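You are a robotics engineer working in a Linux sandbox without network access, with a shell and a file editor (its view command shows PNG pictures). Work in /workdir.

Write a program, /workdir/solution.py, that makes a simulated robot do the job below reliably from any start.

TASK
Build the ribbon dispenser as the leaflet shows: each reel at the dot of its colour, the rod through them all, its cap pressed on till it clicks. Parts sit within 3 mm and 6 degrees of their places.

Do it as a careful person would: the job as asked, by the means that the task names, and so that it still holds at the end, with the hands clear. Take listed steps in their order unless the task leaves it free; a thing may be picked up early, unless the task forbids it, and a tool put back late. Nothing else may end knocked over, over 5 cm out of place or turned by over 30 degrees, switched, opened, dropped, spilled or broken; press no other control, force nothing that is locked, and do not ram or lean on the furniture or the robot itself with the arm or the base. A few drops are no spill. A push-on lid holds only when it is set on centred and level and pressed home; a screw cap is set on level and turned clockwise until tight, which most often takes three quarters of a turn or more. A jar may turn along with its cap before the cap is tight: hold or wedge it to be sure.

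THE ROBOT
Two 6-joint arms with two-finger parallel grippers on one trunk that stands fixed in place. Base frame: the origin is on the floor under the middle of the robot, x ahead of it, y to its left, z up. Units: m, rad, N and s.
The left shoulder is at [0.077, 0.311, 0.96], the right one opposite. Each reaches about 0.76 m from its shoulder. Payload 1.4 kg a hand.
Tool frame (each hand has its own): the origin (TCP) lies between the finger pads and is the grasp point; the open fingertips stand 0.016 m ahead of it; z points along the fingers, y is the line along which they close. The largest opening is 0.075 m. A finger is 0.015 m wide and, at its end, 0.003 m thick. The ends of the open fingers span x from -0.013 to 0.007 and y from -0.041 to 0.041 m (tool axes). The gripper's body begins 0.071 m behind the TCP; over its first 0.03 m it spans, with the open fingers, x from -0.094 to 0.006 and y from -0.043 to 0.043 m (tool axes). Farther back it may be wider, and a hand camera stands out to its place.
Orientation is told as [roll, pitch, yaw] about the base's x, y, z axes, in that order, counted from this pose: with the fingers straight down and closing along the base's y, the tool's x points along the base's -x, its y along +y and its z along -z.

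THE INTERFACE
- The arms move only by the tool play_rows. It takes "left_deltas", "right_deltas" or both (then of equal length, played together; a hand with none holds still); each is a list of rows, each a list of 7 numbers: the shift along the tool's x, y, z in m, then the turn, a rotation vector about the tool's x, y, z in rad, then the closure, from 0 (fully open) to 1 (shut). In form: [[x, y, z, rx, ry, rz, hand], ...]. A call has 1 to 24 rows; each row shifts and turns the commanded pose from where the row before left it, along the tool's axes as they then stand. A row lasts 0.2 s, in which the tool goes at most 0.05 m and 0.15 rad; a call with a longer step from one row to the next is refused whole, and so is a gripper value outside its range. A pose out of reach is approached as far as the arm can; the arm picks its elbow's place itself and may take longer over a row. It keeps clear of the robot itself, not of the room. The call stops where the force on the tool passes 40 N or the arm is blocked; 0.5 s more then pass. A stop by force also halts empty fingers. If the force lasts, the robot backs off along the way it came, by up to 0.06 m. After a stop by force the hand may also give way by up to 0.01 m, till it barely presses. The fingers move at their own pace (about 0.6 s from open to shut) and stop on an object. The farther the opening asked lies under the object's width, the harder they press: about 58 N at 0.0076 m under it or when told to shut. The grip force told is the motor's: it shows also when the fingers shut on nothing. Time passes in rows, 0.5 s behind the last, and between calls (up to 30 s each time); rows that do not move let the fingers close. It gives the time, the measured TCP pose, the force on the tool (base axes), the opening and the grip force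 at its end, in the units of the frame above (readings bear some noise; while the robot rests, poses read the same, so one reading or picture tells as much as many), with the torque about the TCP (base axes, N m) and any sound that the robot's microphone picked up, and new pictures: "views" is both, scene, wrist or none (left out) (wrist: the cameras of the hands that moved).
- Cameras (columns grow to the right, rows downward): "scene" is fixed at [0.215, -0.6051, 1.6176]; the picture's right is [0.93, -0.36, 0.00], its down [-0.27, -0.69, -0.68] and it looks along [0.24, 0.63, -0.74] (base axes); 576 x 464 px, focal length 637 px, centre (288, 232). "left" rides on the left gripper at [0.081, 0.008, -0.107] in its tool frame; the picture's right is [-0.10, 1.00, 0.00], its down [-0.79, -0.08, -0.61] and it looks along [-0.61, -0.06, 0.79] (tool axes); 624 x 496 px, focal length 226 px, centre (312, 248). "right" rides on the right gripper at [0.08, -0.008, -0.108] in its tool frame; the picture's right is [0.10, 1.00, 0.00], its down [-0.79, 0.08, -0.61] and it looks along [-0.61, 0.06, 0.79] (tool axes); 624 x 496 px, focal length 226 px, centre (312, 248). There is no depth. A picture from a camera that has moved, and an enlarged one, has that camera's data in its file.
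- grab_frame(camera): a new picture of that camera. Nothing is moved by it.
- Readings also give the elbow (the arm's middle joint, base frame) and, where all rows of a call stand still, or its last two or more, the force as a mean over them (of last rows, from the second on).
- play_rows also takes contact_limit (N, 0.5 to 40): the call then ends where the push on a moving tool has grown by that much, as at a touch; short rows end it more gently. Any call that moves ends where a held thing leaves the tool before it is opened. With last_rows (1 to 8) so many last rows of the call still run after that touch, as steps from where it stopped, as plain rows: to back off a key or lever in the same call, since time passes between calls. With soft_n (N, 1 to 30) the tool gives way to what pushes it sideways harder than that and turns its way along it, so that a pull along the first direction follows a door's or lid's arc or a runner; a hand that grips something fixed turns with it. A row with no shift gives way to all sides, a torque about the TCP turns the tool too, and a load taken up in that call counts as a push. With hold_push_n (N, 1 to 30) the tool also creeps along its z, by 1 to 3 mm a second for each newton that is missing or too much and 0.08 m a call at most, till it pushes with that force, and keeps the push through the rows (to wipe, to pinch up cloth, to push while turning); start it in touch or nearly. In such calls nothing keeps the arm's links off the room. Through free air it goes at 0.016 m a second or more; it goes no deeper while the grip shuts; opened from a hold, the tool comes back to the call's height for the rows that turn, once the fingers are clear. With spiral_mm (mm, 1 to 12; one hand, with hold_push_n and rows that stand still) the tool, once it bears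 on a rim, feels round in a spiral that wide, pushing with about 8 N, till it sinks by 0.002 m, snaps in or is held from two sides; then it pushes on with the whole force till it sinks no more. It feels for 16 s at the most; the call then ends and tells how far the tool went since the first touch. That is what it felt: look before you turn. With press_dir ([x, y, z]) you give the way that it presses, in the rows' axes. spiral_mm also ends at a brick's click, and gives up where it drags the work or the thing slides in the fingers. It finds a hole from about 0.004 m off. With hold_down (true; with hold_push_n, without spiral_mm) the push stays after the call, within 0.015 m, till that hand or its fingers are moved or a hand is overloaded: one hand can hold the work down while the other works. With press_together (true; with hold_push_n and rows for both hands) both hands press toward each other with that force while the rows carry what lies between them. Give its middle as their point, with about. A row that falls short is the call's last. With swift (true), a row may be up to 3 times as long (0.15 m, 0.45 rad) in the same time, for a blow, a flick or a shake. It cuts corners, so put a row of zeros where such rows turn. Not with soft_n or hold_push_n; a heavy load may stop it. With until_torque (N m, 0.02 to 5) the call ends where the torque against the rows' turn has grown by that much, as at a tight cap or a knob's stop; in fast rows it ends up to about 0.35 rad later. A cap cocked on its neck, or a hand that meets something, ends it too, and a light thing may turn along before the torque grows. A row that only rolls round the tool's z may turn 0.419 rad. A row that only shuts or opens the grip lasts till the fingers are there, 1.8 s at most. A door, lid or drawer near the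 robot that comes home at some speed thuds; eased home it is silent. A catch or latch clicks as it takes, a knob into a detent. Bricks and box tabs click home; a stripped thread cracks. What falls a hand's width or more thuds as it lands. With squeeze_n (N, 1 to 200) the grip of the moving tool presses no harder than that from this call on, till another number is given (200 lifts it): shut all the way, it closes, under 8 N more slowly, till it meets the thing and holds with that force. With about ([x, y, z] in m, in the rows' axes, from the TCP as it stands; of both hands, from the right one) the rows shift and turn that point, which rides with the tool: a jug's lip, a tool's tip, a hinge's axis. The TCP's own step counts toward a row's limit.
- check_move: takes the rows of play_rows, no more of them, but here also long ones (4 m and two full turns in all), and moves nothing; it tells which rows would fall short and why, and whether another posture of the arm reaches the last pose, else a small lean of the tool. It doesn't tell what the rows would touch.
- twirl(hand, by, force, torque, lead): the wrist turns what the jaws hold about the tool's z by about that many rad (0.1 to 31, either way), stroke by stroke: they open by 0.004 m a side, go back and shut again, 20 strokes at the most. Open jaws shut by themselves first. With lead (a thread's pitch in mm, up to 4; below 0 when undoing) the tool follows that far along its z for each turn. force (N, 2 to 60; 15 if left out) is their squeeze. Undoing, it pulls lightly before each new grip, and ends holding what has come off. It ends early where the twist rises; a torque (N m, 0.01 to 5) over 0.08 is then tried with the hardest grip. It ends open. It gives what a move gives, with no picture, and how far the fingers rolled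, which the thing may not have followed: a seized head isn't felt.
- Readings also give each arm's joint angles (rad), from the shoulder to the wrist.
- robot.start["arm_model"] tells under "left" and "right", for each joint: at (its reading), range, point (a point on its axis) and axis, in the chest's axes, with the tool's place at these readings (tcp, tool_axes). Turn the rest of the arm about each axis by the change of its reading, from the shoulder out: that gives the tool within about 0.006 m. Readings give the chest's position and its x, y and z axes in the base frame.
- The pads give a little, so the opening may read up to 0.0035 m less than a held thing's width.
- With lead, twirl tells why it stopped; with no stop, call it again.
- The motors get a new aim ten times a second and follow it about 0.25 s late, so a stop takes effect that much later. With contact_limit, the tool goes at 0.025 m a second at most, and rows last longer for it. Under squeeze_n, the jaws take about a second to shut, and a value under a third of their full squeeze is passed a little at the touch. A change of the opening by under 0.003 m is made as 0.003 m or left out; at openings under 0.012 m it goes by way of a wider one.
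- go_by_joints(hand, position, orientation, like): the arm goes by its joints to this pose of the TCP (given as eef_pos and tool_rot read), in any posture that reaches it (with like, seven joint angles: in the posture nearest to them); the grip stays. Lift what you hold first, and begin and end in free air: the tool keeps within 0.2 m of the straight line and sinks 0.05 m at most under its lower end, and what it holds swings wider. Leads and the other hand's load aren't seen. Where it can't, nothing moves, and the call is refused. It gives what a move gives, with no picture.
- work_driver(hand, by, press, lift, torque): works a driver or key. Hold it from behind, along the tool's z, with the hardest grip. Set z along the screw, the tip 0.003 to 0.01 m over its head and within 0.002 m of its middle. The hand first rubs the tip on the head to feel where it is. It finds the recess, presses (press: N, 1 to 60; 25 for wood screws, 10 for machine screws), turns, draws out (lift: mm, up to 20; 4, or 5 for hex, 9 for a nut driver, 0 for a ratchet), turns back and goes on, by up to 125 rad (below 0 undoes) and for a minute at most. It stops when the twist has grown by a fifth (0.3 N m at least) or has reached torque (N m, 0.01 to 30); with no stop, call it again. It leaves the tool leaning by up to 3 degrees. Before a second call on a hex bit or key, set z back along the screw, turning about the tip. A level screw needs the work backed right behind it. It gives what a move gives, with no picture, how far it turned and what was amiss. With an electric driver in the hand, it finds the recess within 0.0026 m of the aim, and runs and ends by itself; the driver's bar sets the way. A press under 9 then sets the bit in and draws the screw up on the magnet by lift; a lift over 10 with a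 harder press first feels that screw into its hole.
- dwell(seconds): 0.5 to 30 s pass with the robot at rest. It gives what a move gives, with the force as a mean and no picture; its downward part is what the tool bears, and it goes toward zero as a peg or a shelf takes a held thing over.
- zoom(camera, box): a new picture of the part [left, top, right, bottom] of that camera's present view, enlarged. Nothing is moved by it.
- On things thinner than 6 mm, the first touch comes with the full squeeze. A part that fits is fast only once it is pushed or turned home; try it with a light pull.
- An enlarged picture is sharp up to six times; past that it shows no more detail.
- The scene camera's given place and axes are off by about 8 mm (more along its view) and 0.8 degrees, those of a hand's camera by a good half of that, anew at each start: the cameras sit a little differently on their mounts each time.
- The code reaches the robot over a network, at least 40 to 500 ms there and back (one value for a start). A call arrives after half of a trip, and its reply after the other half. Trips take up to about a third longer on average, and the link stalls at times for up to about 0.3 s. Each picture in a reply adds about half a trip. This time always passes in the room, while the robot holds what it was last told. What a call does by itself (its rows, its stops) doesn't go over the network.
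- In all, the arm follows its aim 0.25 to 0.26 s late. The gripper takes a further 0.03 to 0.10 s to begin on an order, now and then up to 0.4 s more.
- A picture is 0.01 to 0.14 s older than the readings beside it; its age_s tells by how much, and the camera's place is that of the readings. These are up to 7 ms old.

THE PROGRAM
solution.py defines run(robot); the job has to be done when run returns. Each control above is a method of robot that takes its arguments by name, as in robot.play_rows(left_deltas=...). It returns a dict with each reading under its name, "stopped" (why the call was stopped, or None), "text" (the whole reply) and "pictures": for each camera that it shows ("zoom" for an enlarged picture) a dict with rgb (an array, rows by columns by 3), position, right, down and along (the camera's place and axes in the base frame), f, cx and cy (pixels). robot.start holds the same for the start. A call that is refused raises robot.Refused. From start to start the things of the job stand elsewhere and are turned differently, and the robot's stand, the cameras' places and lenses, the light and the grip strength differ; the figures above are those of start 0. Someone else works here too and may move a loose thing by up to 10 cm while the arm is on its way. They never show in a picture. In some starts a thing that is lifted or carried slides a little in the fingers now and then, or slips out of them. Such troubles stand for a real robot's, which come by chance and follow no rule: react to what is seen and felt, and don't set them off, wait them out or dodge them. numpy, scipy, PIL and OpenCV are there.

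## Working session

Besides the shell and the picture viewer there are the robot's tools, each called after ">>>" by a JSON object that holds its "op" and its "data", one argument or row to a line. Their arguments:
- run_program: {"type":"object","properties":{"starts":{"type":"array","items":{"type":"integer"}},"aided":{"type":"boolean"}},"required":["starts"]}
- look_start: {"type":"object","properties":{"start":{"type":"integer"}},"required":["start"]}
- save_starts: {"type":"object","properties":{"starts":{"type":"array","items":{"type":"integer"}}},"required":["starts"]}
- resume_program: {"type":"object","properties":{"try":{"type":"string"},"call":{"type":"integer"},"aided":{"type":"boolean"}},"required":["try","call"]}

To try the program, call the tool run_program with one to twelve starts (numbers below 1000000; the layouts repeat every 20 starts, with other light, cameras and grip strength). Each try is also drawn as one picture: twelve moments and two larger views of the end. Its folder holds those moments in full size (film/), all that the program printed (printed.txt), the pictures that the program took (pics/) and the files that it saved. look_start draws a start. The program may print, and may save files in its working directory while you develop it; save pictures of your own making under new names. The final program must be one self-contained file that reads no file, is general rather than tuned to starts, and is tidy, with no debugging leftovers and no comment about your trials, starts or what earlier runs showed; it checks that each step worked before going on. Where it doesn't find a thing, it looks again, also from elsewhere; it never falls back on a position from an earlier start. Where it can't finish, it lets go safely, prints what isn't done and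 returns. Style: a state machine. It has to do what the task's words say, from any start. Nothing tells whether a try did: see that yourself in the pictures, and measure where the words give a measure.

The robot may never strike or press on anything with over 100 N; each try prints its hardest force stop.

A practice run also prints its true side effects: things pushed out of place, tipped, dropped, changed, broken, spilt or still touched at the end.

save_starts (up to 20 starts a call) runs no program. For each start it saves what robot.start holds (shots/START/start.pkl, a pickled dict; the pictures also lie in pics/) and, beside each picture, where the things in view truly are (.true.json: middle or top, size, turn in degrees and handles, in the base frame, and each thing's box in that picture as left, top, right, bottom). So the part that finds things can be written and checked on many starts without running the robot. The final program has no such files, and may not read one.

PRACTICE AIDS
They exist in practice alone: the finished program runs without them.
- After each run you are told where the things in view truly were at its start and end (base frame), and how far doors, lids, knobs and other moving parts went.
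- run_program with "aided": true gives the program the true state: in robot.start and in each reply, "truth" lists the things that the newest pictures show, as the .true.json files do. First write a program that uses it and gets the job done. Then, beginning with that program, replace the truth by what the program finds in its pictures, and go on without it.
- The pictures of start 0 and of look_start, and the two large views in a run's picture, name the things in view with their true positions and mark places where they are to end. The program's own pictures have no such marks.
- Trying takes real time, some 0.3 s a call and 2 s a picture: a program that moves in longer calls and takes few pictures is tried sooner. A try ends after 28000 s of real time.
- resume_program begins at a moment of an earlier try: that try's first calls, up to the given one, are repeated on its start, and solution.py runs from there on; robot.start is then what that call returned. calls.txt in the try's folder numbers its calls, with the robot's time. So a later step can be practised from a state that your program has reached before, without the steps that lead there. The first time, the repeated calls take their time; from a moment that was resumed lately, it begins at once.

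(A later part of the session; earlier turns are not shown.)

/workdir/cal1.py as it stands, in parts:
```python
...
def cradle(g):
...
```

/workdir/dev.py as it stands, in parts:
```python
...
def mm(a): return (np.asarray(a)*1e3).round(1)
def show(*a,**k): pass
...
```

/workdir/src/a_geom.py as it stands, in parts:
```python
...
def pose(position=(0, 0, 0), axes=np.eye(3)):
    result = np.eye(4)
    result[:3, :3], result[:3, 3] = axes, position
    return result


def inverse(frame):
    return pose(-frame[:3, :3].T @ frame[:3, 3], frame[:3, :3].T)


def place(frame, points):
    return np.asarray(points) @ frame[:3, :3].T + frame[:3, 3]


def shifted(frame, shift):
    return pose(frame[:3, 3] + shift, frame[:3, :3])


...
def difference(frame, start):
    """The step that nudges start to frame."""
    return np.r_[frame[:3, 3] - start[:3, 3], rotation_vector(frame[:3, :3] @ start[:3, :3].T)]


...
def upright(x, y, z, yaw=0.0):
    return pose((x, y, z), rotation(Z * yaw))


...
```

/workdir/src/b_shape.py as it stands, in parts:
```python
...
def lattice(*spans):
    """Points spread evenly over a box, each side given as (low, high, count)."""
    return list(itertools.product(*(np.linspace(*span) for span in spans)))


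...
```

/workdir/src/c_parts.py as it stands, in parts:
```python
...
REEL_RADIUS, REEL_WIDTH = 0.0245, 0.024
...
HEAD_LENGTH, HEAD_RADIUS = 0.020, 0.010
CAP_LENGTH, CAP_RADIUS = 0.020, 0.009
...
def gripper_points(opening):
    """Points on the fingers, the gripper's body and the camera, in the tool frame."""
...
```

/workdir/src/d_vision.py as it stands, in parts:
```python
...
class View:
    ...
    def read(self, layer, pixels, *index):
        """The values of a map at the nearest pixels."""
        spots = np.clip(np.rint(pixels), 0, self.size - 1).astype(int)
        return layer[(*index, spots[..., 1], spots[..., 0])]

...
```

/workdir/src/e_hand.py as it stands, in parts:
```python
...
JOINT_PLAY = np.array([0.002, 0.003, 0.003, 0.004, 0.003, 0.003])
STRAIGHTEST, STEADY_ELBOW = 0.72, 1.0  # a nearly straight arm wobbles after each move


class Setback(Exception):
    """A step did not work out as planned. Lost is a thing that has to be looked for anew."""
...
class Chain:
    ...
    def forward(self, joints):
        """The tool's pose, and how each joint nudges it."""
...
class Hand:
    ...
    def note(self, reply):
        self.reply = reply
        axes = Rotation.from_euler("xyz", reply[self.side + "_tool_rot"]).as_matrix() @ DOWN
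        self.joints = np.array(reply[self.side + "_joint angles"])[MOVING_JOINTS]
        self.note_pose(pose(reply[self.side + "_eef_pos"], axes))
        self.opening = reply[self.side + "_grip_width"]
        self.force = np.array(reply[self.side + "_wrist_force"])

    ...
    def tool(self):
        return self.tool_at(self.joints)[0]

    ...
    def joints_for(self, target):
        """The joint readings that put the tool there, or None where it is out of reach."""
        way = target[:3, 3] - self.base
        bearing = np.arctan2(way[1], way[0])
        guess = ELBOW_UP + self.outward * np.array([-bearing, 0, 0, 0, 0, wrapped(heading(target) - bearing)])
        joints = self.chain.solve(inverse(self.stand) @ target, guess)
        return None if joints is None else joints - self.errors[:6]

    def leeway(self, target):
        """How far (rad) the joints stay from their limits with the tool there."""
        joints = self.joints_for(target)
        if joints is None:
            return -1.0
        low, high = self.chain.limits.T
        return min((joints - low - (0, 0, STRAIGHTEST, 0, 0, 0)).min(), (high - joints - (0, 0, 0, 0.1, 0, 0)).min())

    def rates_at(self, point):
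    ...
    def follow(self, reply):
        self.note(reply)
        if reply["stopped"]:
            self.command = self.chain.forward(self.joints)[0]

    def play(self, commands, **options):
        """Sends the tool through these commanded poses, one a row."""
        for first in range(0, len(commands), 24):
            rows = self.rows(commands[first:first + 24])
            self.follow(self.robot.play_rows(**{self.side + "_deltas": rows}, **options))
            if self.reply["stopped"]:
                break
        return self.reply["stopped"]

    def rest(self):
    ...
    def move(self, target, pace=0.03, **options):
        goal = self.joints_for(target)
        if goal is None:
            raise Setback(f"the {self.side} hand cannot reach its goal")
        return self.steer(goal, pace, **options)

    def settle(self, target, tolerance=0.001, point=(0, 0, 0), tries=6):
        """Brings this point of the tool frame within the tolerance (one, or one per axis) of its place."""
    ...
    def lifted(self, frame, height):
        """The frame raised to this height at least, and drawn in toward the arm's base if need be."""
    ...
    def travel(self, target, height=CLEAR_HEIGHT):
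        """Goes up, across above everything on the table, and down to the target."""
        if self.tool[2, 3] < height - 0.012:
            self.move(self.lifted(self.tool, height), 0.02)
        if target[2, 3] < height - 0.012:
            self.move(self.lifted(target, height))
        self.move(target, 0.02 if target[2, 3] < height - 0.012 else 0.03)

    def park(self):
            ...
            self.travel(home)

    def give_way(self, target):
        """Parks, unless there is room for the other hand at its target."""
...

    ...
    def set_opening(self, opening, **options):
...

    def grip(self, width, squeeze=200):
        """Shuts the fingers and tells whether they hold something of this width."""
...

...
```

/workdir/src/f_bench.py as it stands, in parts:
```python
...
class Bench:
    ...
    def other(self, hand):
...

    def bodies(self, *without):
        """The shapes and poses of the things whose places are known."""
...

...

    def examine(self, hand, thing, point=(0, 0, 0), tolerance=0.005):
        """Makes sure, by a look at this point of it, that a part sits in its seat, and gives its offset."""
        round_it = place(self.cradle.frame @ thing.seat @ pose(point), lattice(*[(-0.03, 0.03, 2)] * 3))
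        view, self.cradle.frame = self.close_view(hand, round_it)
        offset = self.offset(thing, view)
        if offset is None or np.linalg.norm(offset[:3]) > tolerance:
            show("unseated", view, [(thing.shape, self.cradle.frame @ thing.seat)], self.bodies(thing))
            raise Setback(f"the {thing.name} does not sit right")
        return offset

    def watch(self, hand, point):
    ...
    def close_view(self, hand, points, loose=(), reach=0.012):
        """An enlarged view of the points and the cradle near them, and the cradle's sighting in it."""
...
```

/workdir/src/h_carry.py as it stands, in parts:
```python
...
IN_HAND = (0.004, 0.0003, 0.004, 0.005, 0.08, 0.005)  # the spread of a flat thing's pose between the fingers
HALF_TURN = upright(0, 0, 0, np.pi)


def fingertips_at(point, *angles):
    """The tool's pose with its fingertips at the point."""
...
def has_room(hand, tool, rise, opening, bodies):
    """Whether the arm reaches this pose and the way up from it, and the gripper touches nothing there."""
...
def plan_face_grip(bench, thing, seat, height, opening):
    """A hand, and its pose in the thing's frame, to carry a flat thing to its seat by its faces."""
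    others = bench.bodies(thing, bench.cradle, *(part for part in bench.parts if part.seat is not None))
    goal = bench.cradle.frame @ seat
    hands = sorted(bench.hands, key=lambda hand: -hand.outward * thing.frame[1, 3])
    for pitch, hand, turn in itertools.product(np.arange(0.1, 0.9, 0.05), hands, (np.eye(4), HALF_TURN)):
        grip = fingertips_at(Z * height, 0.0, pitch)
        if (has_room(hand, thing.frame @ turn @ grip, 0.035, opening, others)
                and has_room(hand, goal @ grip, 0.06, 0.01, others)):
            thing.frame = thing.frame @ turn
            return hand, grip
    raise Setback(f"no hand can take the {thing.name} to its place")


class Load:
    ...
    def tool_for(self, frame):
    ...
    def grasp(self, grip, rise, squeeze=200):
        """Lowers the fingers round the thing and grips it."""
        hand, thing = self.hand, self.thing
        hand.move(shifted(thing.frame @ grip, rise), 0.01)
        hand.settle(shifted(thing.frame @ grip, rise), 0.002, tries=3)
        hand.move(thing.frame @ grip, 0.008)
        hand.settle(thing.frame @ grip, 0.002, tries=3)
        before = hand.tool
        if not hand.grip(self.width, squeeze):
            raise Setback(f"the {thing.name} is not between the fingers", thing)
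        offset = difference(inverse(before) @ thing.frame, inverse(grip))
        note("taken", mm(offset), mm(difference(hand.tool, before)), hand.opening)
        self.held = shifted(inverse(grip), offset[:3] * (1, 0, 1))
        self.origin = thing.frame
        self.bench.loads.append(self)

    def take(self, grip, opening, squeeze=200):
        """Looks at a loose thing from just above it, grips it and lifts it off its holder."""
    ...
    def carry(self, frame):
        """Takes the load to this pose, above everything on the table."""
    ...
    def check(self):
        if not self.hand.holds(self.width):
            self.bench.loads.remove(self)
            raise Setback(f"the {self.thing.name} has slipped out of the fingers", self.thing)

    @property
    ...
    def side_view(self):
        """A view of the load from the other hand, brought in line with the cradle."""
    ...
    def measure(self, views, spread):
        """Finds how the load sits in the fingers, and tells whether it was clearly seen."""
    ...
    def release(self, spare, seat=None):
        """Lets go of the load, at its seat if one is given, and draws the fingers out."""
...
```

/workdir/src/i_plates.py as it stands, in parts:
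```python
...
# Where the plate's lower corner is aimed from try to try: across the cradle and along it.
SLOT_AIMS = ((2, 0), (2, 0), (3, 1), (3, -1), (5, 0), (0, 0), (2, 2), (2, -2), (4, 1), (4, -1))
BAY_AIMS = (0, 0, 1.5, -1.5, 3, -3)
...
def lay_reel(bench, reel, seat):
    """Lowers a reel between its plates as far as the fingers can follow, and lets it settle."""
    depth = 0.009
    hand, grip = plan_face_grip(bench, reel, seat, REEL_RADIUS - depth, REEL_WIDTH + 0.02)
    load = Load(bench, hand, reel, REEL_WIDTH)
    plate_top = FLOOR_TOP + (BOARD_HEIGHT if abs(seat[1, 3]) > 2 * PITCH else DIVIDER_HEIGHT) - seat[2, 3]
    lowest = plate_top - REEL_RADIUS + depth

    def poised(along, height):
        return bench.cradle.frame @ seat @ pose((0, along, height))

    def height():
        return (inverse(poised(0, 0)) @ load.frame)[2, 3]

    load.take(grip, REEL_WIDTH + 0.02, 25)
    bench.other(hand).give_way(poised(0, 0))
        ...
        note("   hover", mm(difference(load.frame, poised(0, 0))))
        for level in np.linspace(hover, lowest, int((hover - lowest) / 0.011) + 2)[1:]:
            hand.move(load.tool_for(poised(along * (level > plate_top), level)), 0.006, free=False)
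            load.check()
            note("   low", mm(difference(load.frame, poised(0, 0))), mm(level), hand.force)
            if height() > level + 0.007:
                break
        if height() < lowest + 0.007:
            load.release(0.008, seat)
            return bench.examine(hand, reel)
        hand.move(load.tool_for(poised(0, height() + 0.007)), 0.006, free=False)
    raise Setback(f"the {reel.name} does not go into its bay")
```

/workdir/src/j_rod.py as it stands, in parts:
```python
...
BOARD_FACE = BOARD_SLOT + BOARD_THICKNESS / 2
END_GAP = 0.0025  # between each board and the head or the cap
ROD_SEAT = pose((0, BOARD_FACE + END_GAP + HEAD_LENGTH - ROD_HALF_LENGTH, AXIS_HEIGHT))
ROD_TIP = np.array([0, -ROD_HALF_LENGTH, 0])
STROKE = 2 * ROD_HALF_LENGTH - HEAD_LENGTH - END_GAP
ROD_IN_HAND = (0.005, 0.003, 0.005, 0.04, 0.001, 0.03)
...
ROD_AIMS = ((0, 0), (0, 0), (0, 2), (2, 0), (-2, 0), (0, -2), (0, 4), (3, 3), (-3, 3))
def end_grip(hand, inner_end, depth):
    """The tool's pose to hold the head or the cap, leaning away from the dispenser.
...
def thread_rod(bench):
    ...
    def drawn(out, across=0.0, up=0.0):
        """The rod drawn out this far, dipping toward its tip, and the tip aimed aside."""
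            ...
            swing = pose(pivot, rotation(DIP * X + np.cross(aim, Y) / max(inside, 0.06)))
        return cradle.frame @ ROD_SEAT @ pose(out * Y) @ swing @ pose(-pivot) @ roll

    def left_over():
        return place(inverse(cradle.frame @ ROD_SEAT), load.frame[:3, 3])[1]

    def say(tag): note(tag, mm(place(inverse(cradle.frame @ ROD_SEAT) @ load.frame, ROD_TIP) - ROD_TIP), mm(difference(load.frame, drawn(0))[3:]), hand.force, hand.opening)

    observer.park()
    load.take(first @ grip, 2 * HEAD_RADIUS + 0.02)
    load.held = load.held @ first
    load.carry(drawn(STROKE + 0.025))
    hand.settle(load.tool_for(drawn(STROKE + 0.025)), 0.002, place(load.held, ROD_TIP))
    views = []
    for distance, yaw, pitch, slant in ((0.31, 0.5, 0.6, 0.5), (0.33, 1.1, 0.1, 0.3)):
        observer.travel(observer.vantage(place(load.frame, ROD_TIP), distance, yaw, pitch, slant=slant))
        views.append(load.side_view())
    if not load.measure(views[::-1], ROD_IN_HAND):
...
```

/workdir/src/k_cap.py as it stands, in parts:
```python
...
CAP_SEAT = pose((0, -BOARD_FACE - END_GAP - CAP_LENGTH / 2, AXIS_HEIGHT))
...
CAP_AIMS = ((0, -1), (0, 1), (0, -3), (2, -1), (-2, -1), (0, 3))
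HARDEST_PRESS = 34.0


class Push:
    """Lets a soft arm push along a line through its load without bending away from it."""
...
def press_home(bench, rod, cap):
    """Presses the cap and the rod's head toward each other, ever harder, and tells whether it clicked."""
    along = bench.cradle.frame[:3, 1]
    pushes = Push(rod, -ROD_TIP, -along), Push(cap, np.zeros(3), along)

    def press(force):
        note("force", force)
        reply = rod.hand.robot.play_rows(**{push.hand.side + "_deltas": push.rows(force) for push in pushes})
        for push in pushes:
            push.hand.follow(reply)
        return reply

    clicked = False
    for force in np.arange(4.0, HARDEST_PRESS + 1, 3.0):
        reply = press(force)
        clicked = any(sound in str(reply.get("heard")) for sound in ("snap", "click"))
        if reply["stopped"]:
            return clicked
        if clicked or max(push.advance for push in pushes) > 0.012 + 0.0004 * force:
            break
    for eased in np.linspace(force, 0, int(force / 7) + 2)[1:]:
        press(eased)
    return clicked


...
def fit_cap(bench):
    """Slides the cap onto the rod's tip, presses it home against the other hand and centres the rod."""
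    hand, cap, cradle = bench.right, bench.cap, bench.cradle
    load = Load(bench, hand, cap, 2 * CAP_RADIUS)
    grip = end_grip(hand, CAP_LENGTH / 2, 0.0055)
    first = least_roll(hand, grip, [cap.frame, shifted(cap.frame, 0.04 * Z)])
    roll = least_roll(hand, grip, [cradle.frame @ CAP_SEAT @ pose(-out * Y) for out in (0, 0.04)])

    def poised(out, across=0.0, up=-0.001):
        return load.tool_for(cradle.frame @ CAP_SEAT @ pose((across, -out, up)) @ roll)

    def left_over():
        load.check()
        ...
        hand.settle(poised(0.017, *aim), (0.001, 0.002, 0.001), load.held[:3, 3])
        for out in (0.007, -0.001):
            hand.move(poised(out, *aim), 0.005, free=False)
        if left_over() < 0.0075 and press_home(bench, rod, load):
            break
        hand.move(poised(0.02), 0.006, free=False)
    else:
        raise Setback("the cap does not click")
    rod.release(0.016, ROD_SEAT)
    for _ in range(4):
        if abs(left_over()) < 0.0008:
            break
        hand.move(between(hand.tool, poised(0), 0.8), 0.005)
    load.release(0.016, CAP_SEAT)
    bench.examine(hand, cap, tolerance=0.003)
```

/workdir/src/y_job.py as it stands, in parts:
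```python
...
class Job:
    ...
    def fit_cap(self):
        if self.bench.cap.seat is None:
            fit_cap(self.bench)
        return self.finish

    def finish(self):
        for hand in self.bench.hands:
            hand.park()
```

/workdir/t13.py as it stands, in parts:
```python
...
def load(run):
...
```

```bash
cd /workdir && grep -v REPLY runs/032_start8/notes.txt | sed -e 's/hand would fall short//' -e 's/the arm would meet//g' | cut -c1-150 | head -60
```

```text
[0] left 0.06 0.78 0 0.1 left : row 19, 20, 21, 22 (row 19:  the robot's body; short by 0.008 m and 0.0 rad; no clear posture reaches the last pose fr
[0] left 0.06 0.82 0 0.1 left : row 19, 20, 21, 22 (row 19:  the robot's body; short by 0.005 m and 0.0 rad; no clear posture reaches the last pose fr
[0] left 0.06 0.86 0 0.1 left : row 20, 21, 22 (row 20:  the robot's body; short by 0.011 m and 0.0 rad; no clear posture reaches the last pose from h
[0] left 0.06 0.78 0 -0.1 left : row 20, 21, 22 (row 20:  the robot's body; short by 0.011 m and 0.0 rad; no clear posture reaches the last pose from 
[0] left 0.06 0.78 0 0.4 left : row 6, 7, 8, 9, 10, 11, 12, 13, 14, 15, 16, 17, 18, 19, 20, 21, 22 (row 6:  the robot's body; short by 0.006 m and 0.0
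[0] left 0.06 0.78 1.57 -0.55 left : row 7, 8, 9, 10, 11, 12, 13, 14, 15, 16, 17, 18, 19, 20, 21, 22 (row 7: joint 6 at its end (1 is at the shoulder)
[0] left 0.06 0.78 0.8 0.1 left : row 15, 16, 17, 18, 19, 20, 21, 22 (row 15:  the robot's body; short by 0.006 m and 0.0 rad; no clear posture reache
[0] left 0.06 0.78 -0.8 0.1 left : row 15, 16, 17, 18, 19, 20, 21, 22 (row 15:  the robot's body; short by 0.006 m and 0.0 rad; no clear posture reach
[0] left 0.16 0.78 0 0.1 left : row 19, 20, 21, 22 (row 19:  the robot's body; short by 0.009 m and 0.0 rad; no clear posture reaches the last pose fr
[0] left 0.16 0.82 0 0.1 left : row 19, 20, 21, 22 (row 19:  the robot's body; short by 0.003 m and 0.0 rad; no clear posture reaches the last pose fr
[0] left 0.16 0.86 0 0.1 left : row 20, 21, 22 (row 20:  the robot's body; short by 0.011 m and 0.0 rad; no clear posture reaches the last pose from h
[0] left 0.16 0.78 0 -0.1 left : row 20, 21, 22 (row 20:  the robot's body; short by 0.009 m and 0.0 rad; no clear posture reaches the last pose from 
[0] left 0.16 0.78 0 0.4 left : row 6, 7, 8, 9, 10, 11, 12, 13, 14, 15, 16, 17, 18, 19, 20, 21, 22 (row 6:  the robot's body; short by 0.006 m and 0.0
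[0] left 0.16 0.78 1.57 -0.55 left : row 14, 15, 16, 17, 18, 19, 20, 21, 22 (row 14:  the robot's body; short by 0.007 m and 0.0 rad; no clear posture
[0] left 0.16 0.78 0.8 0.1 left : row 15, 16, 17, 18, 19, 20, 21, 22 (row 15:  the robot's body; short by 0.006 m and 0.0 rad; no clear posture reache
[0] left 0.16 0.78 -0.8 0.1 left : row 15, 16, 17, 18, 19, 20, 21, 22 (row 15:  the robot's body; short by 0.007 m and 0.0 rad; no clear posture reach
[0] left 0.25 0.78 0 0.1 left : row 16, 17, 18, 19, 20, 21, 22 (row 16:  the robot's body; short by 0.01 m and 0.0 rad; no clear posture reaches the l
[0] left 0.25 0.82 0 0.1 left : row 14, 15, 16, 17, 18, 19, 20, 21, 22 (row 14:  the robot's body; short by 0.006 m and 0.0 rad; no clear posture reac
[0] left 0.25 0.86 0 0.1 left : row 14, 15, 16, 17, 18, 19, 20, 21, 22 (row 14:  the robot's body; short by 0.007 m and 0.0 rad; no clear posture reac
[0] left 0.25 0.78 0 -0.1 left : row 19, 20, 21, 22 (row 19:  the robot's body; short by 0.006 m and 0.0 rad; no clear posture reaches the last pose f
[0] left 0.25 0.78 0 0.4 left : row 6, 7, 8, 9, 10, 11, 12, 13, 14, 15, 16, 17, 18, 19, 20, 21, 22 (row 6:  the robot's body; short by 0.005 m and 0.0
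[0] left 0.25 0.78 1.57 -0.55 left : row 14, 15, 16, 17, 18, 19, 20, 21, 22 (row 14:  the robot's body; short by 0.007 m and 0.0 rad; no clear posture
[0] left 0.25 0.78 0.8 0.1 left : row 15, 16, 17, 18, 19, 20, 21, 22 (row 15:  the robot's body; short by 0.006 m and 0.0 rad; no clear posture reache
[0] left 0.25 0.78 -0.8 0.1 left : row 15, 16, 17, 18, 19, 20, 21, 22 (row 15:  the robot's body; short by 0.007 m and 0.0 rad; no clear posture reach
[0] left 0.31 0.78 0 0.1 left : row 15, 16, 17, 18, 19, 20, 21, 22 (row 15:  the robot's body; short by 0.006 m and 0.0 rad; no clear posture reaches 
[0] left 0.31 0.82 0 0.1 left : row 14, 15, 16, 17, 18, 19, 20, 21, 22 (row 14:  the robot's body; short by 0.013 m and 0.0 rad; no clear posture reac
[0] left 0.31 0.86 0 0.1 left : row 13, 14, 15, 16, 17, 18, 19, 20, 21, 22 (row 13:  the robot's body; short by 0.006 m and 0.0 rad; no clear posture 
[0] left 0.31 0.78 0 -0.1 left : row 18, 19, 20, 21, 22 (row 18:  the robot's body; short by 0.009 m and 0.0 rad; no clear posture reaches the last po
[0] left 0.31 0.78 0 0.4 left : row 6, 7, 8, 9, 10, 11, 12, 13, 14, 15, 16, 17, 18, 19, 20, 21, 22 (row 6:  the robot's body; short by 0.005 m and 0.0
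[0] left 0.31 0.78 1.57 -0.55 left : row 14, 15, 16, 17, 18, 19, 20, 21, 22 (row 14:  the robot's body; short by 0.007 m and 0.0 rad; no clear posture
[0] left 0.31 0.78 0.8 0.1 left : row 15, 16, 17, 18, 19, 20, 21, 22 (row 15:  the robot's body; short by 0.006 m and 0.0 rad; no clear posture reache
[0] left 0.31 0.78 -0.8 0.1 left : row 15, 16, 17, 18, 19, 20, 21, 22 (row 15:  the robot's body; short by 0.006 m and 0.0 rad; no clear posture reach
[0] left 0.38 0.78 0 0.1 left : row 18, 19, 20, 21, 22 (row 18:  the robot's body; short by 0.013 m and 0.0 rad; no clear posture reaches the last pos
[0] left 0.38 0.82 0 0.1 left : row 19, 20, 21, 22 (row 19:  the robot's body; short by 0.004 m and 0.0 rad; no clear posture reaches the last pose fr
[0] left 0.38 0.86 0 0.1 left : row 20, 21, 22 (row 20:  the robot's body; short by 0.01 m and 0.0 rad; no clear posture reaches the last pose from he
[0] left 0.38 0.78 0 -0.1 left : row 20, 21, 22 (row 20:  the robot's body; short by 0.009 m and 0.0 rad; no clear posture reaches the last pose from 
[0] left 0.38 0.78 0 0.4 left : row 6, 7, 8, 9, 10, 11, 12, 13, 14, 15, 16, 17, 18, 19, 20, 21, 22 (row 6:  the robot's body; short by 0.005 m and 0.0
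[0] left 0.38 0.78 1.57 -0.55 left : row 14, 15, 16, 17, 18, 19, 20, 21, 22 (row 14:  the robot's body; short by 0.007 m and 0.0 rad; no clear posture
[0] left 0.38 0.78 0.8 0.1 left : row 15, 16, 17, 18, 19, 20, 21, 22 (row 15:  the robot's body; short by 0.006 m and 0.0 rad; no clear posture reache
[0] left 0.38 0.78 -0.8 0.1 left : row 15, 16, 17, 18, 19, 20, 21, 22 (row 15:  the robot's body; short by 0.006 m and 0.0 rad; no clear posture reach
[0] right 0.25 0.78 0 0.1 right : row 16, 17, 18, 19, 20, 21, 22 (row 16:  the robot's body; short by 0.011 m and 0.0 rad; no clear posture reaches th
[0] right 0.25 0.82 0 0.1 right : row 14, 15, 16, 17, 18, 19, 20, 21, 22 (row 14:  the robot's body; short by 0.006 m and 0.0 rad; no clear posture re
[0] right 0.25 0.86 0 0.1 right : row 14, 15, 16, 17, 18, 19, 20, 21, 22 (row 14:  the robot's body; short by 0.006 m and 0.0 rad; no clear posture re
[0] right 0.25 0.78 0 -0.1 right : row 19, 20, 21, 22 (row 19:  the robot's body; short by 0.007 m and 0.0 rad; no clear posture reaches the last pose
[0] right 0.25 0.78 0 0.4 right : row 6, 7, 8, 9, 10, 11, 12, 13, 14, 15, 16, 17, 18, 19, 20, 21, 22 (row 6:  the robot's body; short by 0.008 m and 0
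[0] right 0.25 0.78 1.57 -0.55 right : row 14, 15, 16, 17, 18, 19, 20, 21, 22 (row 14:  the robot's body; short by 0.008 m and 0.0 rad; no clear postu
[0] right 0.25 0.78 0.8 0.1 right : row 15, 16, 17, 18, 19, 20, 21, 22 (row 15:  the robot's body; short by 0.008 m and 0.0 rad; no clear posture reac
[0] right 0.25 0.78 -0.8 0.1 right : row 15, 16, 17, 18, 19, 20, 21, 22 (row 15:  the robot's body; short by 0.008 m and 0.0 rad; no clear posture rea
```

```bash
cd /workdir && grep -n -B12 -A3 "^\[469\] REPLY" runs/031_start0/notes.txt | cut -c1-170; grep -n -B8 -A2 "^\[491\] REPLY" runs/031_start0/notes.txt | cut -c1-170; sed -n '466,470p;489,492p' runs/031_start0/calls.txt | cut -c1-200
```

```text
226-[446] close view right 0.85 451 [-0.7  0.2 -0.8  1.3 -0.3  1.2]
227-[447] close view left 0.92 413 [-0.7 -1.  -1.1 -5.5  9.9 -1.5]
228-[447] measure 0.85 150 [ 1.4 -0.1  2.2 -6.7 -2.   3.8]
229-[448]    hover [ 2.8  0.6 20.7]
230-[449]    lower [ 2.1 -0.5 10.2] [ -7. -82.  -2.] [-1.7 -1.   3.9]
231-[450]    lower [ 0.5 -1.   5.1] [ 1. -8. -6.] [-5.1 -5.7  0.5]
232-[451]    lower [ 1.  -0.5 -0.6] [-10.  -6.   0.] [-5.  -5.3  3.7]
233-[456] close view right 0.82 419 [ 0.7 -0.8  1.3  0.6 -0.2 -2.2]
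234-[456]    offset divider 0.89 100 [ -0.7   0.1  -0.4 -11.3  -8.1  -3. ]
235-[456] ===== fit_dividers 993
236-[462] inspect divider 0.93 128 [1.1 0.2 0.1 1.8 1.  6.6]
237-[465] taken [-0.6 -0.3 -0.3 -2.4 -1.9  1.7] [ 0.1 -0.4 -0.1 -0.   0.1 -2. ] 0.0052
238:[469] REPLY play_rows right hand out of reach, approached as far as the arm can: row 12 (row 12: the arm would meet the other arm; short by 0.011 m and 0.0 rad) []
239-[471] close view right 0.86 399 [-1.3  1.8 -1.1 -0.8  0.6  1. ]
240-[472] close view left 0.93 291 [-0.  -1.7 -1.3 -3.8  6.5 -0.1]
241-[472] measure 0.95 152 [ 1.5 -0.   0.1 -6.4 -8.1  3.6]
243-[480]    lower [ 0.6 -4.3 14.2] [-22. -86.   5.] [-2.9 -1.8  6.7]
244-[482]    lower [ 1.4 -1.9  0.7] [11. -7. -7.] [-2.9 -3.3  0.6]
245-[484]    lower [ 0.5 -0.1 -0.8] [ -6. -10.   7.] [-3.4 -4.3  3.5]
246-[490] close view right 0.78 366 [ 1.1 -1.4  1.3 -0.6 -2.  -1.7]
247-[490]    offset divider 0.93 103 [ 0.3  0.2 -0.6  2.5  0.3 -2.2]
248-[490] ===== fit_dividers 1057
249-[490] ===== fit_reels 1057
250-[490] STATE fit_reels
251:[491] REPLY play_rows right hand out of reach, approached as far as the arm can: row 3 (row 3: the arm would meet the other arm; short by 0.01 m and 0.0 rad) []
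252-[497] inspect orange reel 0.92 184 [ 1.9 -0.3 -2.2  1.7  0.6 -5.3]
253-[500] taken [ 0.5  0.7  0.2 -1.7  0.7  0.6] [-1.   0.4 -2.3 -1.3  3.9  1.8] 0.0237
466 854.5 s play_rows
467 856.0 s play_rows
468 858.1 s play_rows
469 861.5 s play_rows
470 863.3 s play_rows
489 892.5 s dwell
490 892.8 s zoom
491 895.2 s play_rows
492 896.9 s dwell
```

```bash
cd /workdir && awk '/STATE fit_rod/,0' runs/031_start5/notes.txt | grep -v "close view" | cut -c1-150 | head -32; echo; awk '/STATE fit_rod/,/STATE fit_cap/' runs/031_start1/notes.txt | grep -v "close view" | cut -c1-150
```

```text
[593] STATE fit_rod
[597] inspect rod 0.95 155 [ 0.5 -0.3 -0.7 -6.4  0.3 -3.5]
[600] taken [-0.8 -1.3 -0.5  6.5  1.5  1.6] [ 0.3 -0.1  0.1  0.1 -1.7  1.1] 0.0189
[610] measure 0.96 253 [ 0.9 -0.3 -2.1  3.6 -0.1  0.6]
[615] poised [  0.4 238.5   0.3] [ 0.5 -4.  -3.1] [ 0.7  0.  -2.4] 0.0189
[620] in 221.5 [  0.2 227.4  -2.6] [ 11.6 -11.7   3.4] [-3.2  4.3  0.2] 0.0189
[625] in 210.3 [  1.  227.6  -2.1] [ 4.4  5.1 21.6] [ 2.8  4.3 -2.3] 0.0189
[626] back [ -5.1 231.3   4.3] [ -7.1   9.8 -11.4] [-5.2 -2.2  0.2] 0.0189
[631] in 214.3 [ -1.8 227.1   3.6] [-5.  -0.2 -0.5] [-2.3  1.4  0.3] 0.0189
[632] back [  0.4 230.4   4.9] [-8.2  8.3  1.3] [-3.1 -2.2  0.3] 0.0189
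[635] in 213.4 [ -0.2 226.6   1.4] [ 1.3 -0.2 13.2] [ 3.1  4.1 -1.2] 0.0189
[636] back [ -0.6 230.7   3.8] [-5.   5.7 -2.4] [-4.9 -2.1 -0.6] 0.0189
[638] in 213.7 [  0.7 224.7  -1.5] [  5.2 -11.1   2. ] [ 4.   9.5 -1.7] 0.0189
[639] back [ -2.9 228.8   1.5] [ 1.   7.7 -7.4] [-4.5 -2.   0.7] 0.0189
[644] in 211.8 [ -0.9 221.9 -11.6] [ 35.7 -16.7  -2.7] [-1.7 10.4 -1.1] 0.0189
[645] back [ -3.  224.7  -2.8] [  5.5  11.1 -10.5] [-4.1  0.8 -1. ] 0.0189
[650] in 207.7 [  6.3 194.3  17. ] [-53.6  17.5 -54.9] [ 2.6  0.7 -3.8] 0.0189
[655] in 177.0 [  1.7 174.6   1.2] [28.8  0.9  0.2] [-2.5 -1.6 -0.8] 0.0189
[660] in 157.5 [ -1.9 156.4  -1.1] [25.3 11.4 -0.9] [-1.3 -1.8 -0.2] 0.0189
[663] in 139.3 [  1.7 141.   -5.5] [30.6  6.8  4.3] [-1.5 -1.2 -1.3] 0.0189
[666] in 123.9 [  1.5 123.   -0.4] [9.1 3.2 5.2] [ 0.5  0.3 -2.2] 0.0189
[671] in 106.0 [  2.2 106.1  -0.9] [15.5 -4.7  2.8] [0.  1.1 0.1] 0.0189
[673] in 89.0 [ 0.5 86.6  0.2] [ 5.2 -0.6  3.1] [-0.4  1.2  1.7] 0.0189
[675] in 69.6 [ 1.  71.6 -6.2] [21.4 -1.3  1.5] [1.1 2.8 0.5] 0.0189
[680] in 54.5 [-0.4 53.4 -0.2] [ 2.7 -2.3 -1.4] [ 0.6 -0.3  0.8] 0.0189
[685] in 36.4 [-0.8 38.3 -7.1] [18.6 -4.3 -1.9] [ 0.6  0.7 -0.1] 0.0189
[690] in 21.2 [ 2.4 22.2 -2. ] [ 6.2 -1.1  3.9] [0.9 3.2 1.9] 0.0189
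[693] in 5.2 [ 2.5  8.3 -7. ] [17.3 -0.1  6.7] [-0.2  5.8  0.8] 0.0189
[696] in -1.0 [ 1.9  2.7 -6.3] [14.   6.   6.8] [-3.6  5.5  1.7] 0.0189
[697] back [-5.3  6.9  0.8] [-10.8   6.   -9.4] [ 1.3 -1.2 -0.1] 0.0189
[702] in -1.0 [-1.  -1.   1.2] [-19.4  -1.3  -1.7] [0.5 4.9 1.7] 0.0191
[705]    offset rod 0.38 71 [-1.9 -1.3  0.  32.8  0.5 36.3]

[583] STATE fit_rod
[587] inspect rod 0.92 143 [ 2.1  0.1 -0.8 -2.5  0.2  5. ]
[591] taken [ 0.3 -0.3 -0.7  1.9  2.   3.4] [ 1.2 -0.3  0.4  0.5 -2.5 -4.4] 0.0189
[603] measure 0.89 262 [ 0.9  1.3 -2.4  7.7 -0.1  1.3]
[607] poised [  0.3 238.3  -0. ] [ 1.7 -2.2 -0.1] [-1.9 -1.2 -1.1] 0.0189
[609] in 221.3 [  0.1 220.9   0.6] [-3.1  2.8  0.9] [ 3.4  2.1 -1.5] 0.0189
[611] in 203.9 [ -1.1 204.1   0.4] [-3.   4.8 -3.4] [ 3.5  2.2 -2.3] 0.0189
[613] in 187.1 [ -0.1 186.8   1.3] [-3.   2.7 -1.9] [ 6.1  2.  -2.9] 0.0189
[616] in 169.8 [ -1.2 168.5  -0.6] [ 1.9  2.1 -1.6] [-0.1 -0.6 -0.4] 0.0189
[620] in 151.5 [  0.3 152.1  -0.8] [-0.9 -1.6  2.6] [-0.9  0.1 -0.2] 0.0189
[622] in 135.1 [ -0.5 135.1  -0.9] [ 0.1 -2.9  0.4] [ 4.2  2.  -2. ] 0.0189
[624] in 118.1 [ -0.1 118.8  -1.7] [ 1.1 -0.8  1.3] [ 4.2  1.7 -1.8] 0.0189
[626] in 101.8 [  0.9 103.5  -1.6] [-0.   4.6  2.6] [ 4.4  2.2 -2.2] 0.0189
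[628] in 86.5 [ 0.3 85.2 -1.6] [ 0.3 -0.5  3.5] [ 5.5  1.9 -2.4] 0.0189
[630] in 68.2 [ 1.  67.1 -1.4] [0.7 0.8 4.8] [ 2.3  1.3 -3. ] 0.0189
[632] in 50.1 [-0.9 50.8 -1.4] [ 1.5  9.6 -0.4] [ 2.9  0.7 -1.7] 0.0189
[637] in 33.8 [-0.2 34.  -1.6] [ 1.  -0.7 -0.7] [-0.8  0.9 -0.3] 0.0189
[640] in 16.9 [ 1.3 18.1 -1.3] [-0.9 -2.2  1.1] [ 1.3  0.9 -1.7] 0.0189
[642] in 1.1 [ 1.  0. -1.] [-5.8 -0.6 -0. ] [ 1.9  0.6 -2.4] 0.0189
[645]    offset rod 0.77 75 [  0.1   0.9   0.1 -41.6  -0.6   5.3]
[645] ===== fit_cap 1144
[645] STATE fit_cap
```

```bash
cd /workdir && python3 - <<'EOF'
import re
def sub(path, old, new, count=1):
    s=open(path).read()
    assert old in s, (path, old[:60])
    open(path,'w').write(s.replace(old,new,count))

# --- hand
sub('src/e_hand.py','''STRAIGHTEST, STEADY_ELBOW = 0.72, 1.0  # a nearly straight arm wobbles after each move
''','''STRAIGHTEST, STEADY_ELBOW = 0.72, 1.0  # a nearly straight arm wobbles after each move
SHELF_FRONT, SHELF_TOP, COLUMN_RADIUS = 0.16, 0.852, 0.05  # the robot's own body
''')
sub('src/e_hand.py','''        """How far (rad) the joints stay from their limits with the tool there."""
        joints = self.joints_for(target)
        if joints is None:
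            return -1.0
        low, high = self.chain.limits.T
        return min((joints - low - (0, 0, STRAIGHTEST, 0, 0, 0)).min(), (high - joints - (0, 0, 0, 0.1, 0, 0)).min())
''','''        """How far (rad) the joints stay from their limits with the tool there, or from a clash with the body."""
        joints = self.joints_for(target)
        if joints is None:
            return -1.0
        low, high = self.chain.limits.T
        x, y, z = place(self.chain.forward(joints)[0], gripper_points(0.045)).T
        body = np.minimum(np.maximum(x - SHELF_FRONT, z - SHELF_TOP),
                          np.hypot(x - self.base[0], y - self.base[1]) - COLUMN_RADIUS)
        return min((joints - low - (0, 0, STRAIGHTEST, 0, 0, 0)).min(), (high - joints - (0, 0, 0, 0.1, 0, 0)).min(),
                   10 * body.min())
''')
sub('src/e_hand.py','''        self.note(reply)
        if reply["stopped"]:
            self.command = self.chain.forward(self.joints)[0]
''','''        """Takes in the reply to a move, and tells whether the move was cut short."""
        self.note(reply)
        stopped = bool(reply["stopped"]) or "out of reach" in reply["text"]
        if stopped:
            self.command = self.chain.forward(self.joints)[0]
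        return stopped
''')
sub('src/e_hand.py','''        """Sends the tool through these commanded poses, one a row."""
        for first in range(0, len(commands), 24):
            rows = self.rows(commands[first:first + 24])
            self.follow(self.robot.play_rows(**{self.side + "_deltas": rows}, **options))
            if self.reply["stopped"]:
                break
        return self.reply["stopped"]
''','''        """Sends the tool through these commanded poses, one a row, and tells whether it was stopped."""
        for first in range(0, len(commands), 24):
            rows = self.rows(commands[first:first + 24])
            if self.follow(self.robot.play_rows(**{self.side + "_deltas": rows}, **options)):
                return True
        return False
''')
sub('src/e_hand.py','''        if self.tool[2, 3] < height - 0.012:
            self.move(self.lifted(self.tool, height), 0.02)
        if target[2, 3] < height - 0.012:
            self.move(self.lifted(target, height))
        self.move(target, 0.02 if target[2, 3] < height - 0.012 else 0.03)
''','''        legs = [(self.lifted(self.tool, height), 0.02)] if self.tool[2, 3] < height - 0.012 else []
        if target[2, 3] < height - 0.012:
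            legs += [(self.lifted(target, height), 0.03), (target, 0.02)]
        else:
            legs += [(target, 0.03)]
        for goal, pace in legs:
            if self.move(goal, pace) and np.linalg.norm(difference(goal, self.tool)[:3]) > 0.03:
                raise Setback(f"the {self.side} hand was stopped on its way")
''')

# --- bench
sub('src/f_bench.py','''    def examine(self, hand, thing, point=(0, 0, 0), tolerance=0.005):
        """Makes sure, by a look at this point of it, that a part sits in its seat, and gives its offset."""
        round_it = place(self.cradle.frame @ thing.seat @ pose(point), lattice(*[(-0.03, 0.03, 2)] * 3))
        view, self.cradle.frame = self.close_view(hand, round_it)
        offset = self.offset(thing, view)
        if offset is None or np.linalg.norm(offset[:3]) > tolerance:
            show("unseated", view, [(thing.shape, self.cradle.frame @ thing.seat)], self.bodies(thing))
            raise Setback(f"the {thing.name} does not sit right")
        return offset
''','''    def glance(self, hand, thing, point=(0, 0, 0)):
        """A fitted part's offset by a look at this point of it, or None unless it is seen in its seat."""
        round_it = place(self.cradle.frame @ thing.seat @ pose(point), lattice(*[(-0.03, 0.03, 2)] * 3))
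        view, self.cradle.frame = self.close_view(hand, round_it)
        offset = self.offset(thing, view)
        if offset is None or np.linalg.norm(offset[:3] / (0.005, 0.005, 0.006)) > 1:
            show("unseated", view, [(thing.shape, self.cradle.frame @ thing.seat)], self.bodies(thing))
            return None
        return offset

    def examine(self, hand, thing, point=(0, 0, 0)):
        """Makes sure that a part sits in its seat, by looks from elsewhere if need be, and gives its offset."""
        for yaw in (None, 0.0, -0.7):
            if yaw is not None:
                self.face(hand, place(self.cradle.frame @ thing.seat, point), yaw)
            offset = self.glance(hand, thing, point)
            if offset is not None:
                return offset
        raise Setback(f"the {thing.name} does not sit right", thing)

    def face(self, hand, point, yaw=0.0, distance=0.22, pitch=0.2, slant=0.3):
        """Takes the hand to where its camera sees the point. Yaw is counted toward the hand's own side."""
        vantage = hand.vantage(point, distance, yaw * hand.outward, pitch, slant=slant)
        if vantage is None:
            raise Setback(f"the {hand.side} hand cannot get a view")
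        self.other(hand).give_way(vantage)
        hand.travel(vantage)
''')

# --- carry
sub('src/h_carry.py','''    for pitch, hand, turn in itertools.product(np.arange(0.1, 0.9, 0.05), hands, (np.eye(4), HALF_TURN)):
''','''    for pitch, hand, turn in itertools.product(PITCHES, hands, (np.eye(4), HALF_TURN)):
''')
sub('src/h_carry.py','''HALF_TURN = upright(0, 0, 0, np.pi)
''','''HALF_TURN = upright(0, 0, 0, np.pi)
PITCHES = sorted(np.arange(-0.2, 0.9, 0.05), key=lambda pitch: abs(pitch - 0.11))
''')
sub('src/h_carry.py','''        hand.move(thing.frame @ grip, 0.008)
        hand.settle(thing.frame @ grip, 0.002, tries=3)
        before = hand.tool
        if not hand.grip(self.width, squeeze):
            raise Setback(f"the {thing.name} is not between the fingers", thing)
''','''        opening = hand.opening
        for tries_left in (2, 1, 0):
            hand.move(thing.frame @ grip, 0.008)
            hand.settle(thing.frame @ grip, (0.002, 0.002, 0.0015), tries=3)
            before = hand.tool
            if hand.grip(self.width, squeeze):
                break
            on_holder = hand.opening > self.width
            note("bad grip", hand.opening)
            hand.set_opening(opening)
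            if not (on_holder and tries_left):
                raise Setback(f"the {thing.name} is not between the fingers", thing)
            thing.frame = shifted(thing.frame, 0.002 * Z)
''')
sub('src/h_carry.py','''            self.bench.loads.remove(self)
            raise Setback(f"the {self.thing.name} has slipped''','''            self.bench.loads.remove(self)
            self.thing.frame = self.frame
            raise Setback(f"the {self.thing.name} has slipped''')

# --- plates
sub('src/i_plates.py','SLOT_AIMS = ((2, 0), (2, 0), (3, 1), (3, -1), (5, 0), (0, 0), (2, 2), (2, -2), (4, 1), (4, -1))',
 'SLOT_AIMS = ((-0.5, 0), (-0.5, 0), (-2, 0), (1, 0), (-0.5, 1.2), (-0.5, -1.2), (-3, 0), (2, 0), (-1, 2), (-1, -2))')
sub('src/i_plates.py','    lowest = plate_top - REEL_RADIUS + depth\n','    lowest = plate_top - REEL_RADIUS + depth + 0.003\n')
sub('src/i_plates.py','load.release(0.008, seat)','load.release(0.006, seat)')

# --- rod
s=open('src/j_rod.py').read()
a=s.index('    observer.park()\n'); 
s=s[:a]+'''    def line_up():
        """Holds the tip before the board and measures it from two sides."""
        hand.settle(load.tool_for(drawn(STROKE + 0.025)), 0.002, place(load.held, ROD_TIP))
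        views = []
        for distance, yaw, pitch, slant in ((0.31, 0.5, 0.6, 0.5), (0.33, 1.1, 0.1, 0.3)):
            observer.travel(observer.vantage(place(load.frame, ROD_TIP), distance, yaw, pitch, slant=slant))
            views.append(load.side_view())
        if not load.measure(views[::-1], ROD_IN_HAND):
            raise Setback("the rod is not clearly seen in the hand")

    def feed(*aim):
        """Pushes the rod in, step by step, and tells whether it got home. The observer follows the cradle."""
        middle = place(cradle.frame, [(0, 0.05, 0.04)])
        correction = cradle.frame @ inverse(bench.close_view(observer, middle)[1])
        out = left_over()
        while out > 0.002 and left_over() < out + 0.007:
            out = max(left_over() - 0.017, -0.001)
            target = load.tool_for(drawn(out, *aim))
            hand.move(target, 0.007)
            hand.settle(target, (0.0015, 0.02, 0.0012), tries=3)
            load.check()
            cradle.frame = correction @ bench.close_view(observer, middle, reach=0.022)[1]; say(f"in {mm(out)}")
        return left_over() < 0.004

    observer.park()
    load.take(first @ grip, 2 * HEAD_RADIUS + 0.02)
    load.held = load.held @ first
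    load.carry(drawn(STROKE + 0.025))
    for aim in np.array(ROD_AIMS) / 1000:
        if left_over() > STROKE:
            line_up()
            hand.move(load.tool_for(drawn(STROKE + 0.006, *aim)), 0.008)
            hand.settle(load.tool_for(drawn(STROKE + 0.006, *aim)), (0.001, 0.003, 0.001),
                        place(load.held, ROD_TIP)); say("poised")
        if feed(*aim):
            load.release(0.016, ROD_SEAT)
            return bench.examine(hand, rod, -ROD_TIP)
        out = STROKE + 0.025 if left_over() > STROKE - 0.02 else left_over() + 0.018
        hand.move(load.tool_for(drawn(out)), 0.007, free=False); say("back")
    raise Setback("the rod does not go through")
'''
s=s.replace('END_GAP = 0.0025','END_GAP = 0.002')
open('src/j_rod.py','w').write(s)

# --- cap
s=open('src/k_cap.py').read()
a=s.index('    rod.release(0.016, ROD_SEAT)\n')
s=s[:a]+'''    rod.release(0.016, ROD_SEAT)
    load.release(0.016, CAP_SEAT)
    bench.examine(hand, cap)


def nudge_end(bench, hand, thing, end):
    """Pushes this end of the rod in with the fingertips until it stands out no farther than it should."""
    def beside(spare):
        point = place(thing.seat, end) + (0, hand.outward * (FINGER_THICKNESS + spare), -0.003)
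        frames = (bench.cradle.frame @ fingertips_at(point, 0.0, pitch) for pitch in PITCHES)
        return next((frame for frame in frames if has_room(hand, frame, 0.06, 0.0, [])), None)

    bench.face(hand, place(bench.cradle.frame @ thing.seat, end))
    excess = hand.outward * bench.examine(hand, thing, end)[1]
    if excess < CENTRED or beside(0) is None:
        return
    hand.set_opening(0.0)
    hand.travel(shifted(beside(0.015), 0.05 * Z))
    bench.glance(hand, thing, end)
    hand.move(beside(0.015), 0.01)
    spare = excess + 0.004
    while excess > CENTRED and spare > -0.005:
        hand.move(beside(spare), 0.004, free=False)
        offset = bench.glance(hand, thing, end)
        note("nudge", mm(spare), mm(difference(hand.tool, beside(0))))
        if offset is None:
            break
        excess = hand.outward * offset[1]
        spare -= np.clip(excess, 0.001, 0.002)
    hand.move(beside(0.015), 0.006, free=False)
    hand.move(shifted(hand.tool, 0.05 * Z), 0.02)
'''
s=s.replace('HARDEST_PRESS = 34.0\n','HARDEST_PRESS = 34.0\nFINGER_THICKNESS = 0.0048  # where it touches the rim of the head or the cap\nCENTRED = 0.0007\n')
s=s.replace('''        reply = rod.hand.robot.play_rows(**{push.hand.side + "_deltas": push.rows(force) for push in pushes})
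        for push in pushes:
            push.hand.follow(reply)
        return reply
''','''        reply = rod.hand.robot.play_rows(**{push.hand.side + "_deltas": push.rows(force) for push in pushes})
        return any([push.hand.follow(reply) for push in pushes]), str(reply.get("heard"))
''')
s=s.replace('''        reply = press(force)
        clicked = any(sound in str(reply.get("heard")) for sound in ("snap", "click"))
        if reply["stopped"]:
''','''        stopped, heard = press(force)
        clicked = "snap" in heard or "click" in heard
        if stopped:
''')
s=s.replace('presses it home against the other hand and centres the rod."""','and presses it home against the other hand."""').replace("rod's tip, and presses","rod's tip and presses")
s=s.replace('end_grip(hand, CAP_LENGTH / 2, 0.0055)','end_grip(hand, CAP_LENGTH / 2, 0.005)')
open('src/k_cap.py','w').write(s)
sub('src/y_job.py','''            fit_cap(self.bench)
        return self.finish
''','''            fit_cap(self.bench)
        return self.centre_rod

    def centre_rod(self):
        bench = self.bench
        nudge_end(bench, bench.right, bench.cap, -CAP_LENGTH / 2 * Y)
        nudge_end(bench, bench.left, bench.rod, -ROD_TIP)
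        return self.finish
''')
EOF
cat t26.py | head -50; cat rp.py
```

```text
# offline feasibility of all plans in all layouts
from t12 import *
import dev
for st in (0,1,2,6,4,11,5):
    B=truebench(st); B.cradle.frame=shifted(B.cradle.frame,Z*CRADLE_FOOT); r=CradleRoute(B); t=time.time()
    try: r.first_stroke()
    except Setback as e: print('ROUTE',e)
    B.cradle.frame=r.frame(r.goal); out=[]
    def plan(th,y,h,op):
        hand,g=plan_face_grip(B,th,seat_at(y),h,op); th.seat=seat_at(y); out.append(f"{th.name[:3]}:{hand.side[0]}{np.arccos(-g[2,2]):.2f}")
    try:
        for th,y in zip(B.boards,(BOARD_SLOT,-BOARD_SLOT)): plan(th,y,th.shape.bounds[1][2]-.018,.029)
        for th,y in zip(sorted(B.dividers,key=lambda t:t.frame[:2,3]@(1,-.3)),PITCH*np.arange(-2,3)): plan(th,y,th.shape.bounds[1][2]-.018,.026)
        for th in sorted(B.reels,key=lambda t:t.frame[:2,3]@(1,.3)): plan(th,bay(B.reels.index(th)),REEL_RADIUS-.009,.044)
        ang=lambda R:round(float(np.linalg.norm(rotation_vector(R[:3,:3]))),2)
        g=end_grip(B.left,ROD_HALF_LENGTH-HEAD_LENGTH,.007); out+=['rod',ang(least_roll(B.left,g,[B.rod.frame,shifted(B.rod.frame,.04*Z)])),ang(least_roll(B.left,g,[B.cradle.frame@ROD_SEAT@pose(o*Y) for o in (0,STROKE+.03)]))]
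        g=end_grip(B.right,CAP_LENGTH/2,.0055); out+=['cap',ang(least_roll(B.right,g,[B.cap.frame,shifted(B.cap.frame,.04*Z)])),ang(least_roll(B.right,g,[B.cradle.frame@CAP_SEAT@pose(-o*Y) for o in (0,.04)]))]
    except Setback as e: out.append(str(e))
    print(st,r.goal,*out)
from dev import *
import json, os
def bench_of(path):
    d=pickle.load(open(path,'rb'))
    class R: start=d['start']
    B=Bench(R)
    for t,(f,s) in zip((B.cradle,*B.parts),d['things']): t.frame,t.seat=f,s
    for h,v in zip(B.hands,d['hands']): h.__dict__.update(v)
    return B
def view_of(B,png,side=None,opening=None):
    p=json.load(open(png[:-4]+'.json')); p['rgb']=cv2.imread(png)[...,::-1].copy()
    side=side or png[:-4].split('_')[-1]; h=getattr(B,side)
    reading=picture_frame(p)@inverse(h.told_mount)
    e=h.errors; h.errors=np.zeros(15); h.joints=h.joints_for(reading); h.errors=e
    return View(p,h.tool@h.mount,None if p['f']<300 else h.white,[(gripper_shape(opening or h.opening),inverse(h.mount))])
```

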